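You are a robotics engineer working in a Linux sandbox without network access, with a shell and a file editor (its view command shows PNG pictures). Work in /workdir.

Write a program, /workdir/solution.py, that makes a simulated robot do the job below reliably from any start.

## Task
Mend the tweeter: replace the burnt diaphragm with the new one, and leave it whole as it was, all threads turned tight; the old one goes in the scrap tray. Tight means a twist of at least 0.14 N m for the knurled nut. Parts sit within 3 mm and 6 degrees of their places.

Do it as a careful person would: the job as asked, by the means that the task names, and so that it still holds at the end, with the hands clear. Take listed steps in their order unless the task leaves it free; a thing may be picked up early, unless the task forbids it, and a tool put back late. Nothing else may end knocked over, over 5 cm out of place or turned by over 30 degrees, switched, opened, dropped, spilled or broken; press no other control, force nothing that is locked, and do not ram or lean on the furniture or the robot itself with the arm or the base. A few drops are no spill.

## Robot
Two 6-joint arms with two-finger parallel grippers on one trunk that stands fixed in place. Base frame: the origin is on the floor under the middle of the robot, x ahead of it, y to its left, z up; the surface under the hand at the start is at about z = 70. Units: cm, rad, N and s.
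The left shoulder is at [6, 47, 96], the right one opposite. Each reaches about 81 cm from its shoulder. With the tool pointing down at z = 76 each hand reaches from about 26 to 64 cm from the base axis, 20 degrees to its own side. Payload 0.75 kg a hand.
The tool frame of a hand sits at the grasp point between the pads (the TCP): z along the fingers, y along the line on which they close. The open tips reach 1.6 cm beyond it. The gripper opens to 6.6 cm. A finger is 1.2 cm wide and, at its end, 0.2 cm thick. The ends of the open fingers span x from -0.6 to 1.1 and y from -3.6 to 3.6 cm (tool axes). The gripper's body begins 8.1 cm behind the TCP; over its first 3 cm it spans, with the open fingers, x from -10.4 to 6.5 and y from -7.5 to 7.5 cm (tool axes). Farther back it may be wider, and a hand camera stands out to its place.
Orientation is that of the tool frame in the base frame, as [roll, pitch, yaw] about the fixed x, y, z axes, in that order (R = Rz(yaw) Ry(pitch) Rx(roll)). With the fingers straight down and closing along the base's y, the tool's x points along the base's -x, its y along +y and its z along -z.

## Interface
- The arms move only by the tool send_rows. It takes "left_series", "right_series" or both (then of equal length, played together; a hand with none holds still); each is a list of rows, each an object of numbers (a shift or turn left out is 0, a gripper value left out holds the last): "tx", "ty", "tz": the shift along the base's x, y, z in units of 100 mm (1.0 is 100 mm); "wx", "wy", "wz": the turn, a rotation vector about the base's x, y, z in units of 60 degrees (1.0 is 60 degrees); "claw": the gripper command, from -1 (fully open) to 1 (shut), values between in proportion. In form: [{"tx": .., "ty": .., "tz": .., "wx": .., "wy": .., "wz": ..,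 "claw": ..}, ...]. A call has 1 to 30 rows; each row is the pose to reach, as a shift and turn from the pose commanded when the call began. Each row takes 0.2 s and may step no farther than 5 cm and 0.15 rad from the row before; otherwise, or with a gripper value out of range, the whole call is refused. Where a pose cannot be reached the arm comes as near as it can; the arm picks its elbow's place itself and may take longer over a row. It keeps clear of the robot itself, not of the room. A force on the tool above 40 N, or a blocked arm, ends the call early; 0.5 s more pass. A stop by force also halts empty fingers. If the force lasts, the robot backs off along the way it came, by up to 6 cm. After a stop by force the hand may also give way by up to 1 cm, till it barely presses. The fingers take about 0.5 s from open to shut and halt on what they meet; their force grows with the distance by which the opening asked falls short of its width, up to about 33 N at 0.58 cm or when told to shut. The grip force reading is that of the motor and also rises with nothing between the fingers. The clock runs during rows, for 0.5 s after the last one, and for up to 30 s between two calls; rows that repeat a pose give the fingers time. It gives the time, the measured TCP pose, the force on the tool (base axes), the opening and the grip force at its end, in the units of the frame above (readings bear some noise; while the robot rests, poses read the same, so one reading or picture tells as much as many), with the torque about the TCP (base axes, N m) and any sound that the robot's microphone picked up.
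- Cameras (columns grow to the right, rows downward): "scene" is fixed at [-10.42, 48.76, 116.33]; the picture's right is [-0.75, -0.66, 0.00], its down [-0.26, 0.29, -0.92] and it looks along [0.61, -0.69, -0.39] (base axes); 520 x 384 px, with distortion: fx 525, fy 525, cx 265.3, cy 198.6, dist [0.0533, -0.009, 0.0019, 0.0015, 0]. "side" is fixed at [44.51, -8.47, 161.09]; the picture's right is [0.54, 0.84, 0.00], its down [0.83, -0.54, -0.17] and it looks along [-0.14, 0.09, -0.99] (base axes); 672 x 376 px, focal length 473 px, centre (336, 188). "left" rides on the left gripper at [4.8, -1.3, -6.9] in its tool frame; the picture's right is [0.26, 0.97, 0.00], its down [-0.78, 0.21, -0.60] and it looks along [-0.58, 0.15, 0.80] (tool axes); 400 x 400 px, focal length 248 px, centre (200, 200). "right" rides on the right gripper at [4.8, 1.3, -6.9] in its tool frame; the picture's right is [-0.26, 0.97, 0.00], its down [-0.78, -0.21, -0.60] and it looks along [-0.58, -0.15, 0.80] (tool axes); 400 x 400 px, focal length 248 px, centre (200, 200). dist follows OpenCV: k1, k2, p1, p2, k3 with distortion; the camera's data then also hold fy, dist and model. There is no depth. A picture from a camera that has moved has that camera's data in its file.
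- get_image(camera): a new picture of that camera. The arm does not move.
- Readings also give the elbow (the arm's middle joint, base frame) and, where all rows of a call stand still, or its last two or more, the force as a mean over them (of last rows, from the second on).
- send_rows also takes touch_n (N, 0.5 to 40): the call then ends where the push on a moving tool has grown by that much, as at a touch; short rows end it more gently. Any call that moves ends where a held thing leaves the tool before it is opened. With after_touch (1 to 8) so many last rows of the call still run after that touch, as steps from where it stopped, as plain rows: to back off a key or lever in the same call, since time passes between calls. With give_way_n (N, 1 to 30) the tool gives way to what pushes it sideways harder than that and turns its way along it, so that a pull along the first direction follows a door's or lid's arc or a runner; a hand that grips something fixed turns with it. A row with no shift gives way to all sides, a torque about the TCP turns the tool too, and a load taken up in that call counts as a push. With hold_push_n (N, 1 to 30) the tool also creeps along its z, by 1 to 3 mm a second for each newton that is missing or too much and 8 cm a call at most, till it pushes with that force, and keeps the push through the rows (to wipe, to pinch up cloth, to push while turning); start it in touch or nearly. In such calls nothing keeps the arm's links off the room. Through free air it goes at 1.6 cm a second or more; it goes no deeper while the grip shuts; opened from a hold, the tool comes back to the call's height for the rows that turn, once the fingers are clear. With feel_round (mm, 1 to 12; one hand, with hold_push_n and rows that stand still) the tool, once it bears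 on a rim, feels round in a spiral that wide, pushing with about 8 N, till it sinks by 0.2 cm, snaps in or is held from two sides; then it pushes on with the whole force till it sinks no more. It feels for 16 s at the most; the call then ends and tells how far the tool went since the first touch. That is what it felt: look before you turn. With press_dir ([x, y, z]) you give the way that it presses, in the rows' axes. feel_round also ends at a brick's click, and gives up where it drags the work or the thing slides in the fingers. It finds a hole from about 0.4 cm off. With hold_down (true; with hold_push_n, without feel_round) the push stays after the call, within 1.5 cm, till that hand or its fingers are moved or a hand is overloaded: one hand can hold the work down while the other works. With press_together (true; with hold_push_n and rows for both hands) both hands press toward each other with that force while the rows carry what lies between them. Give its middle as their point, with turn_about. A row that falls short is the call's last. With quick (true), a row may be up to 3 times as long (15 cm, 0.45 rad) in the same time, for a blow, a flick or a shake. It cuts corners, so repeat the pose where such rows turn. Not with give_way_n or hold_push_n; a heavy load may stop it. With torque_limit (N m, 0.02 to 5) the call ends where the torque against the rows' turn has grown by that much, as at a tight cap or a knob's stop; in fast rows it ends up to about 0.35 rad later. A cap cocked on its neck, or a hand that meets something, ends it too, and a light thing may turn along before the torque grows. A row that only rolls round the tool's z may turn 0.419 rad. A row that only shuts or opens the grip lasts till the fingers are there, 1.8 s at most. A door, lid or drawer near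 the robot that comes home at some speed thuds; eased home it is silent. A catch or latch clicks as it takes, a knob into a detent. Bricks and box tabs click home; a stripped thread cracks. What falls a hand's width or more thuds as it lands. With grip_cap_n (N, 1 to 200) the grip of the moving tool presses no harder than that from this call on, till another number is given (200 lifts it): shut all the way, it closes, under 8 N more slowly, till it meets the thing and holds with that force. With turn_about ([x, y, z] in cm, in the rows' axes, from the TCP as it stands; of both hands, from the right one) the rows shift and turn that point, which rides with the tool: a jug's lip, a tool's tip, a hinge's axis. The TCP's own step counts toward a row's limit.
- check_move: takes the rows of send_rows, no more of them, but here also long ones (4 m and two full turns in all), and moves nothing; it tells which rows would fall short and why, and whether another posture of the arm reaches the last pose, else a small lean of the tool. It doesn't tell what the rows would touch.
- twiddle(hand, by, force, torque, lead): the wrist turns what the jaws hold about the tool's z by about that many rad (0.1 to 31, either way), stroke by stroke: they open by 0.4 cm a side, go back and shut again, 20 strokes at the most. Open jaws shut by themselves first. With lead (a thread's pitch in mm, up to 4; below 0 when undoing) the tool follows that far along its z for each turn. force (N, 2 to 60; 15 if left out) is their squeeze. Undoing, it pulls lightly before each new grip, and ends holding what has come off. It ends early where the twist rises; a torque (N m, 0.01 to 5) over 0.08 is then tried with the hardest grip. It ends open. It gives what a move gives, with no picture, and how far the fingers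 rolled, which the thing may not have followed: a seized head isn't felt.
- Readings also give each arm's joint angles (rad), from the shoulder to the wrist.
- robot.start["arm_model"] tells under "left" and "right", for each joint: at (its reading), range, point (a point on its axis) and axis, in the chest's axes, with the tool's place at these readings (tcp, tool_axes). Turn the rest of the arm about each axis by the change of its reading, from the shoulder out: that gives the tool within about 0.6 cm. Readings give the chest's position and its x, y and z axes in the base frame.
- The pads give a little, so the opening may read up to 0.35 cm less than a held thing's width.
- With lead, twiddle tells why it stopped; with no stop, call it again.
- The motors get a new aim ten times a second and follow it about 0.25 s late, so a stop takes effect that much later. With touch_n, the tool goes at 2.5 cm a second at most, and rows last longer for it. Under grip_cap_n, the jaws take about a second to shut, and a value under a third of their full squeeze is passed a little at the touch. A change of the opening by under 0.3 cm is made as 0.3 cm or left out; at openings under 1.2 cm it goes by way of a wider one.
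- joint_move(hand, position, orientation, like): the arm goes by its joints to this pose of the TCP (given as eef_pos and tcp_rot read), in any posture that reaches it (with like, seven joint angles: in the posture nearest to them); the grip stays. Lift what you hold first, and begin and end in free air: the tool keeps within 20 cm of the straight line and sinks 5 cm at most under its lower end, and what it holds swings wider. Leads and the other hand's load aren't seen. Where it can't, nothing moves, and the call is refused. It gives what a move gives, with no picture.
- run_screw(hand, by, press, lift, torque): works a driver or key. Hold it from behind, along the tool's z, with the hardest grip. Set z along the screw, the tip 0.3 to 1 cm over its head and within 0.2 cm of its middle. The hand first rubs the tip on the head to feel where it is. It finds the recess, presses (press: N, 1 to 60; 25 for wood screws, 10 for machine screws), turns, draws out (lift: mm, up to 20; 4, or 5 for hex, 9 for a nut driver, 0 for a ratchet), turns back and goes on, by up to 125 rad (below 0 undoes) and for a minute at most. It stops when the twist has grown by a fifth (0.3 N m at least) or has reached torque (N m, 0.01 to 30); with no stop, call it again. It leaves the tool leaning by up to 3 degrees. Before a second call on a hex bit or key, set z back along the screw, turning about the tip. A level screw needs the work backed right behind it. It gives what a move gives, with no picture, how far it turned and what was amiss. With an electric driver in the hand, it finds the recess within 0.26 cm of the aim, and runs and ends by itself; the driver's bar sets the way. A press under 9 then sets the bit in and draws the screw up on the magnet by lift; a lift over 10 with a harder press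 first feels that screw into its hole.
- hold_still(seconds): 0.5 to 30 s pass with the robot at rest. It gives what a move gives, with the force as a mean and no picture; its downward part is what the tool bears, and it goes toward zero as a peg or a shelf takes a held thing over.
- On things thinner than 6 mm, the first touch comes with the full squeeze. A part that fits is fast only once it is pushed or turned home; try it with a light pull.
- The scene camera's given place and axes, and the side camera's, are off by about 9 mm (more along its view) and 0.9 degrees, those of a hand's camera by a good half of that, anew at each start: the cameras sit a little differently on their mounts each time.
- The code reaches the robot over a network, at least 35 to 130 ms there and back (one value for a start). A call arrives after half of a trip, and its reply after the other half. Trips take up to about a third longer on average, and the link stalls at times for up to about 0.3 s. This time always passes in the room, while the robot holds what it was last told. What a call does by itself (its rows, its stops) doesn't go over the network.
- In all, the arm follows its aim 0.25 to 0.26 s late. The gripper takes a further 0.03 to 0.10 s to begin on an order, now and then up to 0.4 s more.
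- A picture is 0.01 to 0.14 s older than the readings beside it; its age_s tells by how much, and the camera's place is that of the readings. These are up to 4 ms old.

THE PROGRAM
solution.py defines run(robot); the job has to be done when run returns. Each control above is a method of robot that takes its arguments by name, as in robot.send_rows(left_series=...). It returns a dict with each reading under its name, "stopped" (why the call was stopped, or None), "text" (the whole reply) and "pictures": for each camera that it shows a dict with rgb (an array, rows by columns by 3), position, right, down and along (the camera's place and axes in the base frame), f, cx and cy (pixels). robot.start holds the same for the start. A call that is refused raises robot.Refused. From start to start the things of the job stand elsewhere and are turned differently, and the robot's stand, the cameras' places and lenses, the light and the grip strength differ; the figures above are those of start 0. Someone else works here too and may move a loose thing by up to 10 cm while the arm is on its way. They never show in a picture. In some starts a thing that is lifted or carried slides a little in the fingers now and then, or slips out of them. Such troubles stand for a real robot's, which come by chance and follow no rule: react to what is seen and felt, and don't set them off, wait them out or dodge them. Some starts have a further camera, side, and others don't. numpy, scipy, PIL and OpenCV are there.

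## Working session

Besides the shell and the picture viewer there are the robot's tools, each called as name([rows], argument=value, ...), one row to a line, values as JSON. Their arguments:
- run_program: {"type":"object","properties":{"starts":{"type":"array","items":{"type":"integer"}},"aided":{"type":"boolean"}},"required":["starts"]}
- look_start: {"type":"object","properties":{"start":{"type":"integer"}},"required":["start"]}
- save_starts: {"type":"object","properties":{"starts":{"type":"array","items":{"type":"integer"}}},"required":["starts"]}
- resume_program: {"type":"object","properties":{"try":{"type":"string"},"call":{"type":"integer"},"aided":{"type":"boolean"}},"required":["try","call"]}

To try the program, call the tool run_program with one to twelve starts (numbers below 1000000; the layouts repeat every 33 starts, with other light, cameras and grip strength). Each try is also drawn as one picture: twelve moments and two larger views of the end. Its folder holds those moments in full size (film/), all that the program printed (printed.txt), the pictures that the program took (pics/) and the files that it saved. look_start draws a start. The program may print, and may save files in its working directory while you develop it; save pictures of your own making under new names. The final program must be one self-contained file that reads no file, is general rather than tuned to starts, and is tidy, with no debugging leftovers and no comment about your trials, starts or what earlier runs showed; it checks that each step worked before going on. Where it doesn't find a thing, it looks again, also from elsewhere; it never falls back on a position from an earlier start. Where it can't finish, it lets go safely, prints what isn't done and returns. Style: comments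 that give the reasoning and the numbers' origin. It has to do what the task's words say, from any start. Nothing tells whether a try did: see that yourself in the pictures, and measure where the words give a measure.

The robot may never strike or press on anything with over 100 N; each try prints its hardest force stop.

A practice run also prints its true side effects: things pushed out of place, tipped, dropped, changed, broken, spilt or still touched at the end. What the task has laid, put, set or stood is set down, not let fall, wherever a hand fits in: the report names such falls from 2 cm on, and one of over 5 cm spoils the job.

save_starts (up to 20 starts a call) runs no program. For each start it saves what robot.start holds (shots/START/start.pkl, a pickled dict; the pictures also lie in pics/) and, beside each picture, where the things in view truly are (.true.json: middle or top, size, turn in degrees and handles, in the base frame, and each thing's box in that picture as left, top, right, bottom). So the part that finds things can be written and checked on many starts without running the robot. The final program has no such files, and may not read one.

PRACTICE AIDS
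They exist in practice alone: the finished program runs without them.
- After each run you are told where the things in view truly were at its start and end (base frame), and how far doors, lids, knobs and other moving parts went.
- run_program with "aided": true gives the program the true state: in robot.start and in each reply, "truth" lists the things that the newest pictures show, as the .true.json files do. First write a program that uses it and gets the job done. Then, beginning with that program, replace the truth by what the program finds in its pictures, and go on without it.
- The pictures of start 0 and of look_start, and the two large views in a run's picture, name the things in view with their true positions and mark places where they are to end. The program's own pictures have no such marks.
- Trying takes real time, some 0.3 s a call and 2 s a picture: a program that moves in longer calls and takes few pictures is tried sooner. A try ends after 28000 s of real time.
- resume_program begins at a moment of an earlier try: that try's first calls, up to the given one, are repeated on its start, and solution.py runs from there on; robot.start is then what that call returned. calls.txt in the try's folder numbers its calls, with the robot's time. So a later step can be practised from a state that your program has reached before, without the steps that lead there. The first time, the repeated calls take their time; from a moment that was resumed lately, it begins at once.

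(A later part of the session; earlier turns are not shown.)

```bash
cd /workdir; ls; wc -l src/*; cat build.sh; cat x3.py; cat xd.py; cat src/dev.py
```

```text
an1.py
an2.py
an3.py
an4.py
an5.py
an6.py
ba.py
batch.py
build.sh
col.py
ed.py
findtest.py
ft.py
ft2.py
ft3.py
ft4.py
kin.py
lg.sh
lib.py
old
pics
plantest.py
runs
sheet.py
shots
show.py
solution.py
src
start0
stats.py
t1.py
t2.py
tight.py
v
x1.py
x10.py
x2.py
x3.py
x4.py
x5.py
x6.py
x7.py
x8.py
x9.py
xd.py
  153 src/a_head.py
  174 src/b_shapes.py
  202 src/c_vision.py
  376 src/d_arm.py
  119 src/dev.py
  204 src/e_room.py
  616 src/f_job.py
 1844 total
#!/bin/sh
# ./build.sh final | ./build.sh harness.py [LAST [RUN CHECKPOINT]]
cd /workdir
cat src/[a-g]_*.py > solution.py
if [ "$1" != final ]; then
cat src/dev.py $1 >> solution.py
python3 - "$@" <<'P'
import sys,glob,pickle,base64
a=sys.argv[1:]; r=''
if len(a)>2:
    c=pickle.load(open(glob.glob(f'runs/{a[2]}*/dev.pkl')[0],'rb'))['checkpoints'][int(a[3])]; r=base64.b64encode(pickle.dumps(c)).decode(); print('resume at call',c['n'])
open('solution.py','a').write(f'LAST={a[1] if len(a)>1 else 8}\nRESUME={r!r}\n')
P
fi
python3 -c "exec(open('solution.py').read())"
@patch(Job,'twist_nut')
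def _(old,s,arm,nut):
    out=[]; tf=arm.twist_felt
    def f():
        v=tf(); t=true_pose(nut,nut.seat); out.append(f"{v:.2f}"+('' if t is None else f"/{np.degrees(yaw_of(t[0])):.0f}")); return v
    arm.twist_felt=f
    try: r=old(s,arm,nut)
    finally: del arm.twist_felt
    print(' TWIST',nut.name,arm.side,' '.join(out),f'-> {r:.2f}'); DEV.setdefault('tw',[]).append(f"{nut.name[0]}{r:.2f}"); return r
@patch(Job,'steps')
def _(old,s):
    out=[]
    for k,(name,f) in enumerate(old(s)):
        def g(k=k,f=f): checkpoint(s,k); f()
        out.append((name,g))
    return out[DEV.get('first',0):LAST]
_run=run; _Job=Job
def run(robot):
    global Job
    robot=Proxy(robot)
    try:
        if RESUME: job,DEV['first']=restore(robot)
        else: job=_Job(robot)
        DEV['job']=job; Job=lambda robot: job
        _run(robot); print('end',DEV['time'],*DEV.get('tw',[]))
    except Exception: print(traceback.format_exc()[-700:])
    finally: Job=_Job; DEV.pop('job',0); pickle.dump(DEV,open('dev.pkl','wb'))


# ---- drop harness: opens the grip in mid carry
RNG=np.random.default_rng()
DROP=dict(on=False,n={},log=[])
@patch(Job,'travel')
def _(old,s,arm,goal,width=None):
    held=s.held_by(arm)
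    DROP['on']=bool(held) and np.linalg.norm((goal-arm.tool())[:2,3])>4 and want_drop(held[0]) and held[0]
    try: return old(s,arm,goal,width)
    finally: DROP['on']=False
@patch(Arm,'follow')
def _(old,s,path,claw=None,free=True):
    th=DROP['on']
    if not th or len(path)<6: return old(s,path,claw,free)
    DROP['on']=False; DROP['n'][th.name]=DROP['n'].get(th.name,0)+1
    P=np.array([(s.base()@s.chain.forward(q+s.state[:6]))[:3,3] for q in path]); d=np.linalg.norm(P[:,:2]-P[0,:2],axis=1)
    ks=[k for k in range(len(path)) if 0.2<d[k]<d[-1]-0.2] or [len(path)//2]
    k=min(int(RNG.choice(ks))+int(RNG.integers(0,3)),len(path)-2); w=claw_for(th.kind.width+0.6)
    send=s.robot.send_rows
    def hijack(**kw):
        rows=kw[s.side+'_series']; k2=min(k,len(rows)-1)
        for r in rows[k2:]: r['claw']=w
        return send(**kw)
    class R2:
        def __getattr__(r,n): return hijack if n=='send_rows' else getattr(rb,n)
    rb=s.robot; s.robot=R2()
    try: old(s,path[:min(k+2,29)],claw,False)
    finally: s.robot=rb
    s.rest(SHUT)
    print(f' {hd()} DROP {th.name} at',th.pose[:3,3])
    return False

# ---- development wrapper
import pickle, time, os, base64, copy, traceback
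np.set_printoptions(precision=2,suppress=True,linewidth=200)
DEV=dict(pics=[],calls=[],n=0,truth={},checkpoints={})
import builtins
LOG=open('log.txt','w') if __name__!='__main__' else None
def print(*a):
    builtins.print(*a,file=LOG,flush=True)
    if not str(a[0]).startswith((' ','#','=','fingers')): builtins.print(*a)
class Proxy:
    def __init__(s,r): s.r=r; s.start=r.start; s.note(r.start); s.Refused=r.Refused
    def note(s,o):
        seen={}
        for t in o.get('truth') or []:
            if 'centre' in t: seen.setdefault(t['name'],[]).append(t)
        DEV['truth'].update(seen); DEV['time']=o.get('time') or DEV.get('time'); DEV['fresh']=set(seen)
    def __getattr__(s,name):
        f=getattr(s.r,name)
        def g(**k):
            o=f(**k); DEV['n']+=1; s.note(o)
            if name!='get_image':
                if o.get('stopped'): print(f'   #{DEV["n"]} t={o["time"]} STOPPED',o['stopped'][:150])
                snd=[l for l in o['text'].split('\n') if 'sound' in l.lower() or 'hear' in l.lower() or 'microph' in l.lower()]
                if snd: print(f'   #{DEV["n"]} t={o["time"]} SOUND',snd)
            return o
        return g
def true_pose(thing,near=None):
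    T=DEV['truth']; n={'cover':'black back cover'}.get(thing.name,'knurled nut' if 'nut' in thing.name else thing.name)
    if n not in T or 'driver magnet' not in T: return None
    m=T['driver magnet'][0]; M=flat(*m['centre'][:2],71.2,np.radians(m['yaw']+90))
    c=[(inv(M)@flat(*t['centre'][:2],t['centre'][2]-t['size'][2]/2,np.radians(t['yaw']+90)),t['tilt']) for t in T[n]]
    return min(c,key=lambda x:np.linalg.norm((x[0]-near)[:3,3])) if near is not None else c[0]
def fmt(T): return f"{T[:3,3]} y{np.degrees(yaw_of(T)):.1f} t{np.degrees(tilt_of(T)):.1f}"
def versus(thing,T):
    t=true_pose(thing,T)
    return '' if t is None else f" true {t[0][:3,3]} y{np.degrees(yaw_of(t[0])):.0f} t{t[1]}"
def rd(A):
    r=A.reply; s=A.side
    return f"tool {A.tool()[:3,3]} w{A.width} g{r[s+'_grip_force']} F{r[s+'_wrist_force']} M{r[s+'_wrist_torque']} lag{np.round(1000*(A.aim-A.q)).astype(int)}"
def near_nut(A):
    t=true_pose(DEV['job'].room.nuts[0],A.tool())
    return '' if t is None else f"nut {t[0][:3,3]} y{np.degrees(yaw_of(t[0])):.0f} t{t[1]}"+('' if 'knurled nut' in DEV['fresh'] else ' stale')
def hd(): return f"#{DEV['n']} t={DEV['time']}"
def patch(cls,name):
    def deco(f):
        old=getattr(cls,name,None); setattr(cls,name,lambda s,*a,**k:f(old,s,*a,**k))
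    return deco
@patch(Arm,'picture')
def _(old,s):
    p=old(s); p.fits=[]; p.id=len(DEV['pics'])
    DEV['pics'].append(dict(rgb=p.rgb,side=s.side,q=s.q.copy(),state=s.state.copy(),cov=s.covariance.copy(),width=s.width,camera=p.camera.copy(),mount=s.mount(),fits=p.fits,t=s.reply['time'],call=DEV['n'],truth=copy.deepcopy(DEV['truth']),
        things=[(t.name,t.place,None if t.pose is None else t.pose.copy()) for t in DEV['job'].room.things],f=p.f,centre=p.centre))
    return p
@patch(Picture,'fit')
def _(old,s,model,prior,cov,hidden=None,*a,**k):
    f=old(s,model,prior,cov,hidden,*a,**k)
    if hasattr(s,'fits'): s.fits.append(dict(name=getattr(model,'__name__','?'),T=f.pose,prior=prior,cov=cov,share=f.share,count=f.count,px=s.trace(model,f.pose,hidden)[0].astype(np.float32)))
    return f
@patch(Arm,'play')
def _(old,s,aims,claw=None,**k):
    r=old(s,aims,claw,**k)
    DEV['calls'].append(dict(side=s.side,t=s.reply['time'],q=s.q.copy(),aim=s.aim.copy(),tool=s.tool(),width=s.width,n=len(aims),learned=s.learned.copy(),call=DEV['n']))
    return r
@patch(Arm,'roll')
def _(old,s,*a,**k):
    r=old(s,*a,**k); print(f'   {hd()} roll {s.rolled():.3f}',rd(s),near_nut(s)); return r
@patch(Arm,'reset_command')
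def _(old,s,*a,**k):
    b=s.tool(); r=old(s,*a,**k); print(f'   {hd()} reset moved {(s.tool()-b)[:3,3]}',rd(s)); return r
@patch(Arm,'sink')
def _(old,s,*a,**k):
    r=old(s,*a,**k); print(f'   {hd()} sink {a[0]:.2f}',rd(s)); return r
@patch(Arm,'move')
def _(old,s,*a,**k):
    r=old(s,*a,**k)
    if not k.get('free',True): print(f'   {hd()} push to {a[-1][:3,3]}',rd(s))
    return r
@patch(Arm,'rest')
def _(old,s,w=None,**k):
    r=old(s,w,**k)
    if w==0: print(f'   {hd()} shut',rd(s))
    return r
@patch(Arm,'see_magnet')
def _(old,s,picture,solids):
    c=s.camera(); f=old(s,picture,solids)
    if f is None:
        if picture.fits: print(f'   {hd()} pic {picture.id} {s.side[0]} magnet not seen',[(round(x["share"],2),x['count']) for x in picture.fits if x['name']=='magnet_edges'])
    else:
        d=picture.camera@inv(c); DEV['pics'][picture.id]['camera']=picture.camera.copy()
        print(f'   {hd()} pic {picture.id} {s.side[0]} magnet {f.share:.2f}/{f.count} innov mm',np.round(10*(apply(d,s.tool()[:3,3])-s.tool()[:3,3]),1),'deg',np.round(np.degrees(turn_vector(d[:3,:3])),1))
    return f
@patch(Arm,'settle')
def _(old,s,goal,point=(0,0,TIP),*a,**k):
    n=DEV['n']; r=old(s,goal,point,*a,**k); point=np.array(point,float); m=s.miss(s.within_reach(goal,apply(goal,point)),point,k.get('landing'))
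    if DEV['n']>n: print(f'   {hd()} settle {r} calls {DEV["n"]-n} miss mm',np.round(10*m[3:],1),'deg',np.round(np.degrees(m[:3]),1))
    return r
@patch(Job,'measure')
def _(old,s,arm,picture,thing,expected,*a,**k):
    n=len(picture.fits); T=old(s,arm,picture,thing,expected,*a,**k)
    print(f'   {hd()} pic {picture.id} {thing.name} ({thing.place})',' '.join(f"{x['share']:.2f}/{x['count']}" for x in picture.fits[n:]),'NOT SEEN at '+fmt(expected) if T is None else fmt(T)+f' d{(T-expected)[:3,3]}',versus(thing,expected))
    return T
@patch(Room,'plan')
def _(old,s,arms,thing,place):
    r=old(s,arms,thing,place); print(f' {hd()} PLAN {thing.name} {place}: {r[0].side} grasp yaw {np.degrees(yaw_of(thing.pose@thing.kind.grasps[r[1]])):.0f} lean {180-np.degrees(tilt_of(thing.kind.grasps[r[1]])):.0f} -> {fmt(r[2])} {r[3]}'); return r
def checkpoint(job,k):
    rb=job.arms[0].robot
    for a in job.arms: a.robot=None; a.reply={x:y for x,y in a.reply.items() if x!='pictures'}
    def plain(o): return {x:y for x,y in o.__dict__.items() if x not in('chain','kind','arm')}
    DEV['checkpoints'][k]=copy.deepcopy(dict(k=k,n=DEV['n'],truth=DEV['truth'],arms=[plain(a) for a in job.arms],things=[plain(t) for t in job.room.things],working=job.working and job.arms.index(job.working),
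        extra={x:y for x,y in job.__dict__.items() if x not in('robot','arms','room','working')},start={x:y for x,y in rb.start.items() if x!='pictures'}))
    for a in job.arms: a.robot=rb
    print(f'=== checkpoint {k} at call {DEV["n"]} t={DEV["time"]}')
def restore(robot):
    c=pickle.loads(base64.b64decode(RESUME)); robot.start=c['start']; job=Job(robot); DEV['n']=c['n']; DEV['truth']={**c['truth'],**DEV['truth']}
    for a,d in zip(job.arms,c['arms']): a.__dict__.update(d); a.robot=robot
    for t,d in zip(job.room.things,c['things']): t.__dict__.update(d)
    job.__dict__.update(c['extra']); job.working=None if c['working'] is None else job.arms[c['working']]
    return job,c['k']
```

```bash
cd /workdir; cat src/a_head.py src/b_shapes.py src/c_vision.py
```

```text
import cv2
import numpy as np
from scipy.spatial.transform import Rotation

UP = np.array([0.0, 0.0, 1.0])


class Trouble(Exception):
    """A step that could not be done."""


class Lost(Exception):
    """A thing is not where it was thought to be, in the hand or on the board."""

    def __init__(self, thing, how):
        super().__init__(f"the {thing.name} {how}")
        self.thing = thing


# ---------------------------------------------------------------- poses (4 x 4, cm)

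def turn(vector):
    return Rotation.from_rotvec(vector).as_matrix()


def turn_vector(R):
    return Rotation.from_matrix(R).as_rotvec()


def pose(p=(0, 0, 0), R=None):
    T = np.eye(4)
    T[:3, 3] = p
    if R is not None:
        T[:3, :3] = R
    return T


def flat(x, y, z=0.0, yaw=0.0):
    """The pose of a thing that lies level."""
    return pose((x, y, z), turn(UP * yaw))


def downward(p, yaw):
    """A tool pose with the fingers straight down; at yaw 0 they close along y."""
    return pose(p, turn(UP * yaw) @ np.diag([-1.0, 1.0, -1.0]))


def inv(T):
    return pose(-T[:3, :3].T @ T[:3, 3], T[:3, :3].T)


def apply(T, points):
    return np.asarray(points, float) @ T[:3, :3].T + T[:3, 3]


def twist(six):
    """A small pose change from its rotation vector and shift."""
    return pose(six[3:], turn(six[:3]))


def untwist(T):
    return np.r_[turn_vector(T[:3, :3]), T[:3, 3]]


def shifted(T, by):
    return pose(by) @ T


def raised(T, by):
    return shifted(T, UP * by)


def turned(T, vector, about):
    return pose(about) @ pose(R=turn(vector)) @ pose(-np.asarray(about, float)) @ T


def between(A, B, share):
    w = turn_vector(B[:3, :3] @ A[:3, :3].T)
    return pose(A[:3, 3] + share * (B[:3, 3] - A[:3, 3]), turn(share * w) @ A[:3, :3])


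def yaw_of(T):
    return float(np.arctan2(-T[0, 1], T[1, 1]))


def tilt_of(T):
    return float(np.arccos(np.clip(T[2, 2], -1, 1)))


def wrap(angle, period=2 * np.pi):
    return (angle + period / 2) % period - period / 2


def spread(turns, shifts):
    """A covariance for a pose from its standard deviations (rad, cm)."""
    return np.diag(np.r_[np.broadcast_to(turns, 3), np.broadcast_to(shifts, 3)] ** 2)


class Chain:
    """One arm's kinematics, from the model that the robot gives at the start."""

    def __init__(self, start, side):
        model = start["arm_model"][side]
        chest = pose(start["chest position"], np.array(start["chest axes"], float).T)
        # One of the seven listed joints is a dummy without an axis.
        self.used = [i for i, a in enumerate(model["axis"]) if np.linalg.norm(a) > 0.5]
        self.zero = np.array(model["at"])[self.used]
        self.limits = np.array(model["range"])[self.used]
        self.points = apply(chest, np.array(model["point"])[self.used])
        axes = np.array(model["axis"])[self.used] @ chest[:3, :3].T
        self.axes = axes / np.linalg.norm(axes, axis=1)[:, None]
        self.crosses = np.array([np.cross(np.eye(3), a) for a in self.axes])
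        tool_axes = chest[:3, :3] @ np.array(model["tool_axes"]).T
        self.tool = pose(apply(chest, model["tcp"]), Rotation.from_matrix(tool_axes).as_matrix())
        self.shoulder = self.points[1]
        self.clockwise = float(np.sign(self.axes[-1] @ self.tool[:3, 2]))   # the arms are mirrored
        self.hand = float(np.linalg.norm(self.tool[:3, 3] - self.points[4]))
        self.upper = float(np.linalg.norm(self.points[2] - self.points[1]))
        self.fore = float(np.linalg.norm(self.points[4] - self.points[2]))
        # How far the upper arm still points up when the shoulder is at its stop.
        self.least_rise = float(np.arcsin((self.points[2, 2] - self.shoulder[2]) / self.upper)
                                + self.zero[1] - self.limits[1, 1])

    def forward(self, q, jacobian=False):
        T, axes, points = np.eye(4), [], []
        for axis, point, K, angle in zip(self.axes, self.points, self.crosses, q - self.zero):
            axes.append(T[:3, :3] @ axis)
            points.append(apply(T, point))
            R = np.eye(3) + np.sin(angle) * K + (1 - np.cos(angle)) * K @ K
            T = T @ pose(point - R @ point, R)
        T = T @ self.tool
        if not jacobian:
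            return T
        axes = np.array(axes)
        return T, np.vstack([axes.T, np.cross(axes, T[:3, 3] - np.array(points)).T])

    def inverse(self, goal, q, errors=0.0):
        """The joint readings nearest to q that give this pose, or come as near as can be."""
        q = np.array(q, float)
        weight = np.r_[[self.hand] * 3, 1, 1, 1]
        for _ in range(60):
            T, J = self.forward(q + errors, True)
            error = weight * np.r_[turn_vector(goal[:3, :3] @ T[:3, :3].T), goal[:3, 3] - T[:3, 3]]
            if np.abs(error).max() < 1e-3:
                break
            J = J * weight[:, None]
            step = np.linalg.solve(J.T @ J + 0.05 * np.eye(6), J.T @ error)
            q += step * min(1.0, 0.3 / max(np.abs(step).max(), 1e-9))
            # The last joint turns all but full circle; its callers choose the way round.
            q[:-1] = np.clip(q[:-1], self.limits[:-1, 0], self.limits[:-1, 1])
        return q


# ---------------------------------------------------------------- the shapes of things
# Sizes are in cm and were measured by fitting these outlines to close pictures from many
# sides. The room's frame here is the tweeter's: the origin lies on the board under the
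# magnet's axis, x points away from the robot, and the studs stand on the y axis.

PLATE_HALF, PLATE_FOOT, PLATE_TOP = 4.5, 0.2, 0.59
MAGNET_RADIUS, STEEL_RADIUS, STEEL_TOP = 4.1, 3.95, 3.2
STUD_Y, STUD_TOP, STUD_RADIUS = 3.0, 6.9, 0.2
PART_HALF, PART_CORNER = (2.4, 4.0), 1.8     # the outline of cover and diaphragms
FLANGE, COVER_HEIGHT = 0.9, 1.53
LABEL_HALF = (0.8, 1.5)
HOLE_RADIUS = 0.3
NUT_RADIUS, NUT_FACE, NUT_HEIGHT, NUT_COLLAR = 1.1, 1.08, 1.4, 0.45
TRAY_HALF, TRAY_CORNER, TRAY_HEIGHT, TRAY_FLOOR = (5.25, 6.25), 1.0, 2.8, 0.4
CLEAT_HALF, CLEAT_TOP = 5.55, 0.9
BOARD_FRONT, BOARD_SIDE, BOARD_HEIGHT = -12.5, 22.5, 1.2
LEAFLET_FOOT, LEAFLET_LEAN = 7.85, 0.53      # it stands behind the tweeter and leans back
TIP = 1.7                                    # how far the fingertips reach beyond the TCP

# Which way the colour changes from inside an edge to outside it, as weights of R, G, B.
BRIGHTER, DARKER, ANY = (1, 1, 1), (-1, -1, -1), (0, 0, 0)
LESS_YELLOW, LESS_BLUE = (-1, -1, 1), (0, 0, -1)


def circle(radius, count, centre=(0, 0)):
    """Points on a circle and their outward normals."""
    angles = np.arange(count) * 2 * np.pi / count
    normals = np.c_[np.cos(angles), np.sin(angles)]
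    return normals * radius + centre, normals


def rounded(half, corner, step):
    """Points on a rounded rectangle and their outward normals."""
    inner = np.array(half) - corner
    points, normals = [], []
    for axis in (0, 1):
        count = max(1, round(2 * inner[1 - axis] / step))
        for along in ((np.arange(count) + 0.5) / count * 2 - 1) * inner[1 - axis]:
            for sign in (1, -1):
                normal = np.eye(2)[axis] * sign
                points.append(normal * half[axis] + np.eye(2)[1 - axis] * along)
                normals.append(normal)
    count = 4 * round(corner * np.pi / 2 / step)
    for angle in (np.arange(count) + 0.5) * 2 * np.pi / max(count, 1):
        normal = np.array([np.cos(angle), np.sin(angle)])
        points.append(np.sign(normal) * inner + corner * normal)
        normals.append(normal)
    return np.array(points), np.array(normals)


def outside(points, half, corner):
    """How far points lie outside a rounded rectangle; below zero within it."""
    beyond = np.abs(points[..., :2]) - half + corner
    return np.linalg.norm(np.maximum(beyond, 0), axis=-1) + np.minimum(beyond.max(axis=-1), 0) - corner


def lifted(points, z):
    return np.c_[points, np.broadcast_to(z, len(points))]


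def prism(points, bottom, top):
    return np.r_[lifted(points, bottom), lifted(points, top)]


def edges(outline, z, change, keep=slice(None)):
    """A table of edge points: place, tangent, outward direction and colour change."""
    points, normals = outline
    normals = lifted(normals, 0.0)
    table = np.c_[lifted(points, z), np.cross(UP, normals), normals,
                  np.broadcast_to(change, (len(points), 3))]
    return table[keep]


def facing(outline, eye):
    """Where an upright wall shows its face to the eye, so that its foot is the outline."""
    points, normals = outline
    return ((eye[:2] - points) * normals).sum(axis=1) > 0


def clear_of(table, eye, radius, top):
    """The edge points that an upright cylinder round the origin doesn't hide."""
    points = table[:, :3]
    rise = np.clip((top - points[:, 2]) / (eye[2] - points[:, 2]), 0, 1)
    ray = (eye - points)[:, :2]
    share = np.clip(-(points[:, :2] * ray).sum(axis=1) / (ray * ray).sum(axis=1), 0, rise)
    return table[np.linalg.norm(points[:, :2] + share[:, None] * ray, axis=1) > radius]


PLATE_OUTLINE = rounded((PLATE_HALF, PLATE_HALF), 0.25, 0.25)
# Cleats, 5 cm long, hide the middle of each side.
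PLATE_CORNERS = tuple(part[np.abs(PLATE_OUTLINE[0]).min(axis=1) > 2.8] for part in PLATE_OUTLINE)
STEEL_OUTLINE = circle(STEEL_RADIUS, 72)
PART_OUTLINE = rounded(PART_HALF, PART_CORNER, 0.35)
LABEL_OUTLINE = rounded(LABEL_HALF, 0.1, 0.25)
NUT_OUTLINE = circle(NUT_FACE, 36)
TRAY_OUTLINE = rounded(TRAY_HALF, TRAY_CORNER, 0.5)


def magnet_edges(eye):
    """The corners of the black plate against the wood, and the rim of the steel top."""
    return np.r_[clear_of(edges(PLATE_CORNERS, np.where(facing(PLATE_CORNERS, eye), PLATE_FOOT, PLATE_TOP), BRIGHTER),
                          eye, MAGNET_RADIUS + 0.15, STEEL_TOP),
                 edges(STEEL_OUTLINE, STEEL_TOP, LESS_BLUE)]


def cover_edges(eye):
    foot = facing(PART_OUTLINE, eye)
    return np.r_[edges(PART_OUTLINE, COVER_HEIGHT, ANY, ~foot),
                 edges(LABEL_OUTLINE, COVER_HEIGHT, DARKER)]


def diaphragm_edges(eye):
    holes = [edges(circle(HOLE_RADIUS, 10, (0, y)), FLANGE, ANY) for y in (-STUD_Y, STUD_Y)]
    return np.vstack([edges(PART_OUTLINE, FLANGE, ANY)] + holes)


def nut_edges(eye):
    wall = circle(NUT_RADIUS, 36)
    return np.r_[edges(NUT_OUTLINE, NUT_HEIGHT, ANY), edges(wall, NUT_COLLAR, ANY, facing(wall, eye))]


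def tray_edges(eye):
    return edges(TRAY_OUTLINE, TRAY_HEIGHT, LESS_YELLOW)


def finger_corners(width, sign):
    """In the tool's frame: the tip's outer front, inner front and inner back corners, then a
    point up the outer front edge and one up the inner back edge."""
    corners = np.array([[0.835, 0.225, 1.718], [0.835, -0.006, 1.718], [-0.137, -0.006, 1.718],
                        [1.603, 1.791, -2.0], [-1.824, 0.459, -3.0]])
    corners[:, 1] = sign * (corners[:, 1] + width / 2)
    return corners


def finger_edges(width):
    """The three straight edges that outline each finger near its tip."""
    rows = []
    for sign in (1, -1):
        corners = finger_corners(width, sign)
        middle = corners[[0, 2, 3, 4]].mean(axis=0)
        for a, b, count, first, last in ((0, 3, 14, 0.06, 0.9), (1, 2, 6, 0.15, 0.85),
                                         (2, 4, 16, 0.05, 0.95)):
            along = corners[b] - corners[a]
            for share in np.linspace(first, last, count):
                point = corners[a] + share * along
                rows.append(np.r_[point, along, point - middle, BRIGHTER])
    return np.array(rows)


def finger_solids(width):
    """Convex pieces that hold the fingers as far up as a hand's camera sees them."""
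    solids = []
    for sign in (1, -1):
        corners = finger_corners(width, sign)
        upper = np.array([[1.7, 0.4, -2.0], [2.0, 0.6, -4.0], [2.0, 2.7, -4.0],
                          [-2.4, 0.6, -4.6], [-2.4, 2.9, -4.6]])
        shoulder = np.array([[x, y, z] for x, z in ((2.0, -3.0), (3.0, -4.2), (2.8, -6.0), (0.0, -6.0))
                             for y in (0.5, 3.2)])
        for extra in (upper, shoulder):
            extra[:, 1] = sign * (extra[:, 1] + width / 2)
        solids += [np.r_[corners, upper], shoulder]
    return solids



def hand_points(width):
    """Points on the outside of the fingers, the camera and the body, in the tool's frame."""
    fingers = [(x, side * (width / 2 + 0.3 + 0.45 * up), TIP - up)
               for up in (0, 0.8, 1.6, 3.0, 4.7) for side in (1, -1)
               for x in (-0.6 - 0.3 * up, 0.25, 1.1 + 0.2 * up)]
    camera = [(7.5, y, -5.5) for y in (-3.5, 3.5)]
    body = [(x, y, -8.1) for x in (-10.4, 6.5) for y in (-7.5, 7.5)]
    return np.array(fingers + camera + body)

# ---------------------------------------------------------------- fitting shapes to pictures

GAMMA = 2.2


class Picture:
    """A hand camera's picture, with the means to fit edge models to it."""

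    def __init__(self, data):
        self.rgb = np.asarray(data["rgb"])
        self.smooth = cv2.GaussianBlur(self.rgb.astype(np.float32), (0, 0), 0.6)
        # A lens blurs light, not levels: only in linear light does an edge stay in its place.
        self.light = cv2.GaussianBlur((self.rgb.astype(np.float32) / 255) ** GAMMA, (0, 0), 0.6)
        self.size = np.array(self.rgb.shape[1::-1])
        self.f = float(data["f"])
        self.centre = np.array([data["cx"], data["cy"]]) - 0.5   # as an index of pixels
        self.camera = None                                        # its pose in the room

    def project(self, points):
        """Pixels of points that are given in the camera's frame."""
        return self.centre + self.f * points[..., :2] / np.maximum(points[..., 2:], 0.3)

    def mask(self, solids):
        """Where these convex solids (camera frame) lie in the picture, with a margin."""
        mask = np.zeros(self.rgb.shape[:2], np.uint8)
        for solid in solids:
            if solid[:, 2].max() > 0.3:
                hull = cv2.convexHull(np.clip(self.project(solid), -3000, 3000).astype(np.int32))
                cv2.fillConvexPoly(mask, hull, 1)
        return cv2.dilate(mask, np.ones((5, 5), np.uint8)) > 0

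    def shows(self, pixels, hidden):
        inside = ((pixels > 3) & (pixels < self.size - 4)).all(axis=-1)
        at = np.clip(np.round(pixels), 0, self.size - 1).astype(int)
        return inside if hidden is None else inside & ~hidden[at[..., 1], at[..., 0]]

    def trace(self, model, T, hidden):
        """The visible edge points of a thing at T (camera frame): pixels, outward normals,
        colour changes and how each moves along its normal with a twist of the thing."""
        table = model(inv(T)[:3, 3])
        points = apply(T, table[:, :3])
        pixels = self.project(points)
        seen = self.shows(pixels, hidden) & (points[:, 2] > 1.0)
        table, points, pixels = table[seen], points[seen], pixels[seen]
        along = self.project(points + 1e-3 * table[:, 3:6] @ T[:3, :3].T) - pixels
        outward = self.project(points + 1e-3 * table[:, 6:9] @ T[:3, :3].T) - pixels
        normals = np.c_[along[:, 1], -along[:, 0]]
        normals /= np.linalg.norm(normals, axis=1)[:, None] + 1e-12
        normals *= np.where((normals * outward).sum(axis=1) < 0, -1, 1)[:, None]
        slope = np.c_[normals, -(normals * points[:, :2]).sum(axis=1) / points[:, 2]]
        slope = (slope * self.f / points[:, 2:]) @ T[:3, :3]
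        return pixels, normals, table[:, 9:], np.c_[np.cross(table[:, :3], slope), slope]

    def nearest_edges(self, pixels, normals, changes, reach):
        """How far along each normal the likeliest edge lies, and its strength."""
        steps = np.arange(-reach - 1, reach + 1.01, 0.5)
        across = np.c_[-normals[:, 1], normals[:, 0]]
        light = 0
        for side in (-1, 0, 1):
            at = (pixels + side * across)[:, None] + steps[None, :, None] * normals[:, None]
            light = light + cv2.remap(self.light, at.astype(np.float32), None, cv2.INTER_LINEAR,
                                      borderMode=cv2.BORDER_REPLICATE) / 3
        levels = 255 * light ** (1 / GAMMA)
        change = (levels[:, 2:] - levels[:, :-2])[:, 1:-1]
        slope = np.linalg.norm(light[:, 2:] - light[:, :-2], axis=2)
        steps = steps[2:-2]
        peaks = ((slope[:, 1:-1] >= slope[:, :-2]) & (slope[:, 1:-1] > slope[:, 2:])
                 & ((change * changes[:, None]).sum(axis=2) >= 0))
        strength = np.where(peaks, np.linalg.norm(change, axis=2), 0)
        rows, best = np.arange(len(pixels)), (strength * np.exp(-0.5 * (steps / (0.7 * reach)) ** 2)).argmax(axis=1)
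        a, b, c = (slope[rows, best + k] for k in (0, 1, 2))
        offsets = steps[best] + 0.25 * np.clip((a - c) / np.minimum(a - 2 * b + c, -1e-9), -2, 2)
        return offsets, strength[rows, best]

    def fit(self, model, prior, covariance, hidden=None, start=None, reaches=(6, 4, 3, 2, 2), least=5):
        """Fits a thing's pose (camera frame) to the edges, held by what is known already.
        An edge has at least so many levels a pixel; the grain stays under 5."""
        T = prior if start is None else start
        weight = np.linalg.inv(covariance)
        fit = Fit(T, covariance, 0.0, 0)
        for reach in reaches:
            pixels, normals, changes, J = self.trace(model, T, hidden)
            if len(pixels) < 8:
                return Fit(T, covariance, 0.0, 0)
            offsets, strength = self.nearest_edges(pixels, normals, changes, reach)
            found = strength > least
            known, step, scale = untwist(inv(prior) @ T), np.zeros(6), reach / 4
            for _ in range(5):
                # Cauchy weights; neighbours err alike, so a point counts as 0.5 px at best.
                w = found / (1 + ((offsets - J @ step) / scale) ** 2) / scale ** 2
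                information = J.T @ (J * w[:, None]) + weight
                step = np.linalg.solve(information, J.T @ (w * offsets) - weight @ known)
            T = T @ twist(step)
            good = found & (np.abs(offsets - J @ step) < 0.8)
            fit = Fit(T, np.linalg.inv(information), float(good.mean()), len(good))
        return fit

    def search(self, model, starts, hidden, span):
        """Slides the model's edges over the picture from each start, by up to span pixels,
        and gives the pose that meets most edges."""
        blurred = cv2.GaussianBlur(self.smooth, (0, 0), 1.5)
        gx, gy = (cv2.Sobel(blurred, -1, *order) / 8 for order in ((1, 0), (0, 1)))
        if hidden is not None:
            gx[hidden], gy[hidden] = 0, 0
        grid = np.arange(-span, span + 1, 2)
        shifts = np.stack(np.meshgrid(grid, grid), axis=-1).reshape(-1, 1, 2)
        best = (-np.inf, starts[0], np.zeros(2))
        for T in starts:
            pixels, normals, changes, _ = self.trace(model, T, None)
            if len(pixels) < 8:
                continue
            at = (pixels[None] + shifts).astype(np.float32)
            slope = (cv2.remap(gx, at, None, cv2.INTER_NEAREST) * normals[:, :1]
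                     + cv2.remap(gy, at, None, cv2.INTER_NEAREST) * normals[:, 1:])
            signed = np.einsum("spc,pc->sp", slope, changes)
            meets = np.where(changes.any(axis=1), signed, np.abs(slope).sum(axis=2) - 3)
            score = np.clip(meets, -12, 12).mean(axis=1)
            if score.max() > best[0]:
                best = (score.max(), T, shifts[score.argmax(), 0])
        _, T, shift = best
        return shifted(T, np.r_[shift * T[2, 3] / self.f, 0])


def ramp(value, low, high):
    return np.clip((value - low) / (high - low), 0, 1)


# How much a colour looks like each thing's. Red, blue and light are logarithms of R/G, B/G
# and G, less those of the board's wood, which takes out the camera's cast and exposure.
def like_red(red, blue, light):
    return ramp(red, 0.1, 0.35)


def like_yellow(red, blue, light):
    return ramp(-blue, 0.2, 0.6)


def like_brass(red, blue, light):
    return np.maximum(ramp(-blue, 0.12, 0.45), ramp(light, 0.25, 0.5))   # its face may glare


def like_black(red, blue, light):
    return ramp(blue - red, 0.1, 0.35) * ramp(-light, 0.15, 0.45)


def like_brown(red, blue, light):
    return ramp(blue + 0.5 * red - 0.5 * light, 0.05, 0.3) * ramp(-light, 0.0, 0.25)


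def like_tweeter(red, blue, light):
    """Dark amid warm wood; the leaflet's drawings of it are dark amid cooler paper."""
    return (ramp(-light, 0.2, 0.7) - 2 * ramp(red - blue, -0.3, 0.3)) / 2


class TopView:
    """A picture laid onto a level plane, to search it for things by colour and outline."""

    STEP = 0.25

    def __init__(self, picture, hidden, xs, ys, z):
        self.grid = np.stack(np.meshgrid(np.arange(*xs, self.STEP), np.arange(*ys, self.STEP), [z],
                                         indexing="ij"), axis=-1)[:, :, 0]
        points = apply(inv(picture.camera), self.grid)
        pixels = picture.project(points)
        self.seen = picture.shows(pixels, hidden) & (points[..., 2] > 1)
        r, g, b = np.log(cv2.remap(picture.smooth, pixels.astype(np.float32), None, cv2.INTER_LINEAR) + 8).transpose(2, 0, 1)
        self.colours = np.array([r - g, b - g, g])

    def spots(self, half, corner, likeness, ground, count=3):
        """The likeliest places (x, y, yaw) of a rounded rectangle that stands out from its
        surroundings. ground marks where most of the view is wood."""
        ground = self.seen & ground
        if ground.sum() < 400:
            return []
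        like = likeness(*(self.colours - np.median(self.colours[:, ground], axis=1)[:, None, None]))
        like, seen = (like * self.seen).astype(np.float32), self.seen.astype(np.float32)
        reach = int((np.hypot(*half) + 2) / self.STEP)
        offsets = np.stack(np.meshgrid(*[np.arange(-reach, reach + 1) * self.STEP] * 2, indexing="ij"), axis=-1)
        yaws = [0.0] if half[0] == half[1] else np.arange(15) * np.pi / 15
        scores = []
        for yaw in yaws:
            beyond = outside(offsets @ turn(UP * yaw)[:2, :2], half, corner)
            (inner, shown), (outer, around) = (
                [cv2.filter2D(field, -1, (zone / zone.sum()).astype(np.float32), borderType=cv2.BORDER_CONSTANT)
                 for field in (like, seen)] for zone in (beyond < 0, (beyond > 0.4) & (beyond < 1.9)))
            # What is partly hidden counts for less.
            scores.append((inner / np.maximum(shown, 0.2) - outer / np.maximum(around, 0.2)) * ramp(shown, 0.2, 0.9))
        scores, found = np.array(scores), []
        while len(found) < count and scores.max() > 0.2:
            k, i, j = np.unravel_index(scores.argmax(), scores.shape)
            found.append((*self.grid[i, j, :2], yaws[k]))
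            scores[:, np.linalg.norm(self.grid - self.grid[i, j], axis=2) < half[1] + 1] = 0
        return found


class Fit:
    """A fitted pose, its covariance, and the share and number of edge points behind it."""

    def __init__(self, T, covariance, share, count):
        self.pose, self.covariance, self.share, self.count = T, covariance, share, count
```

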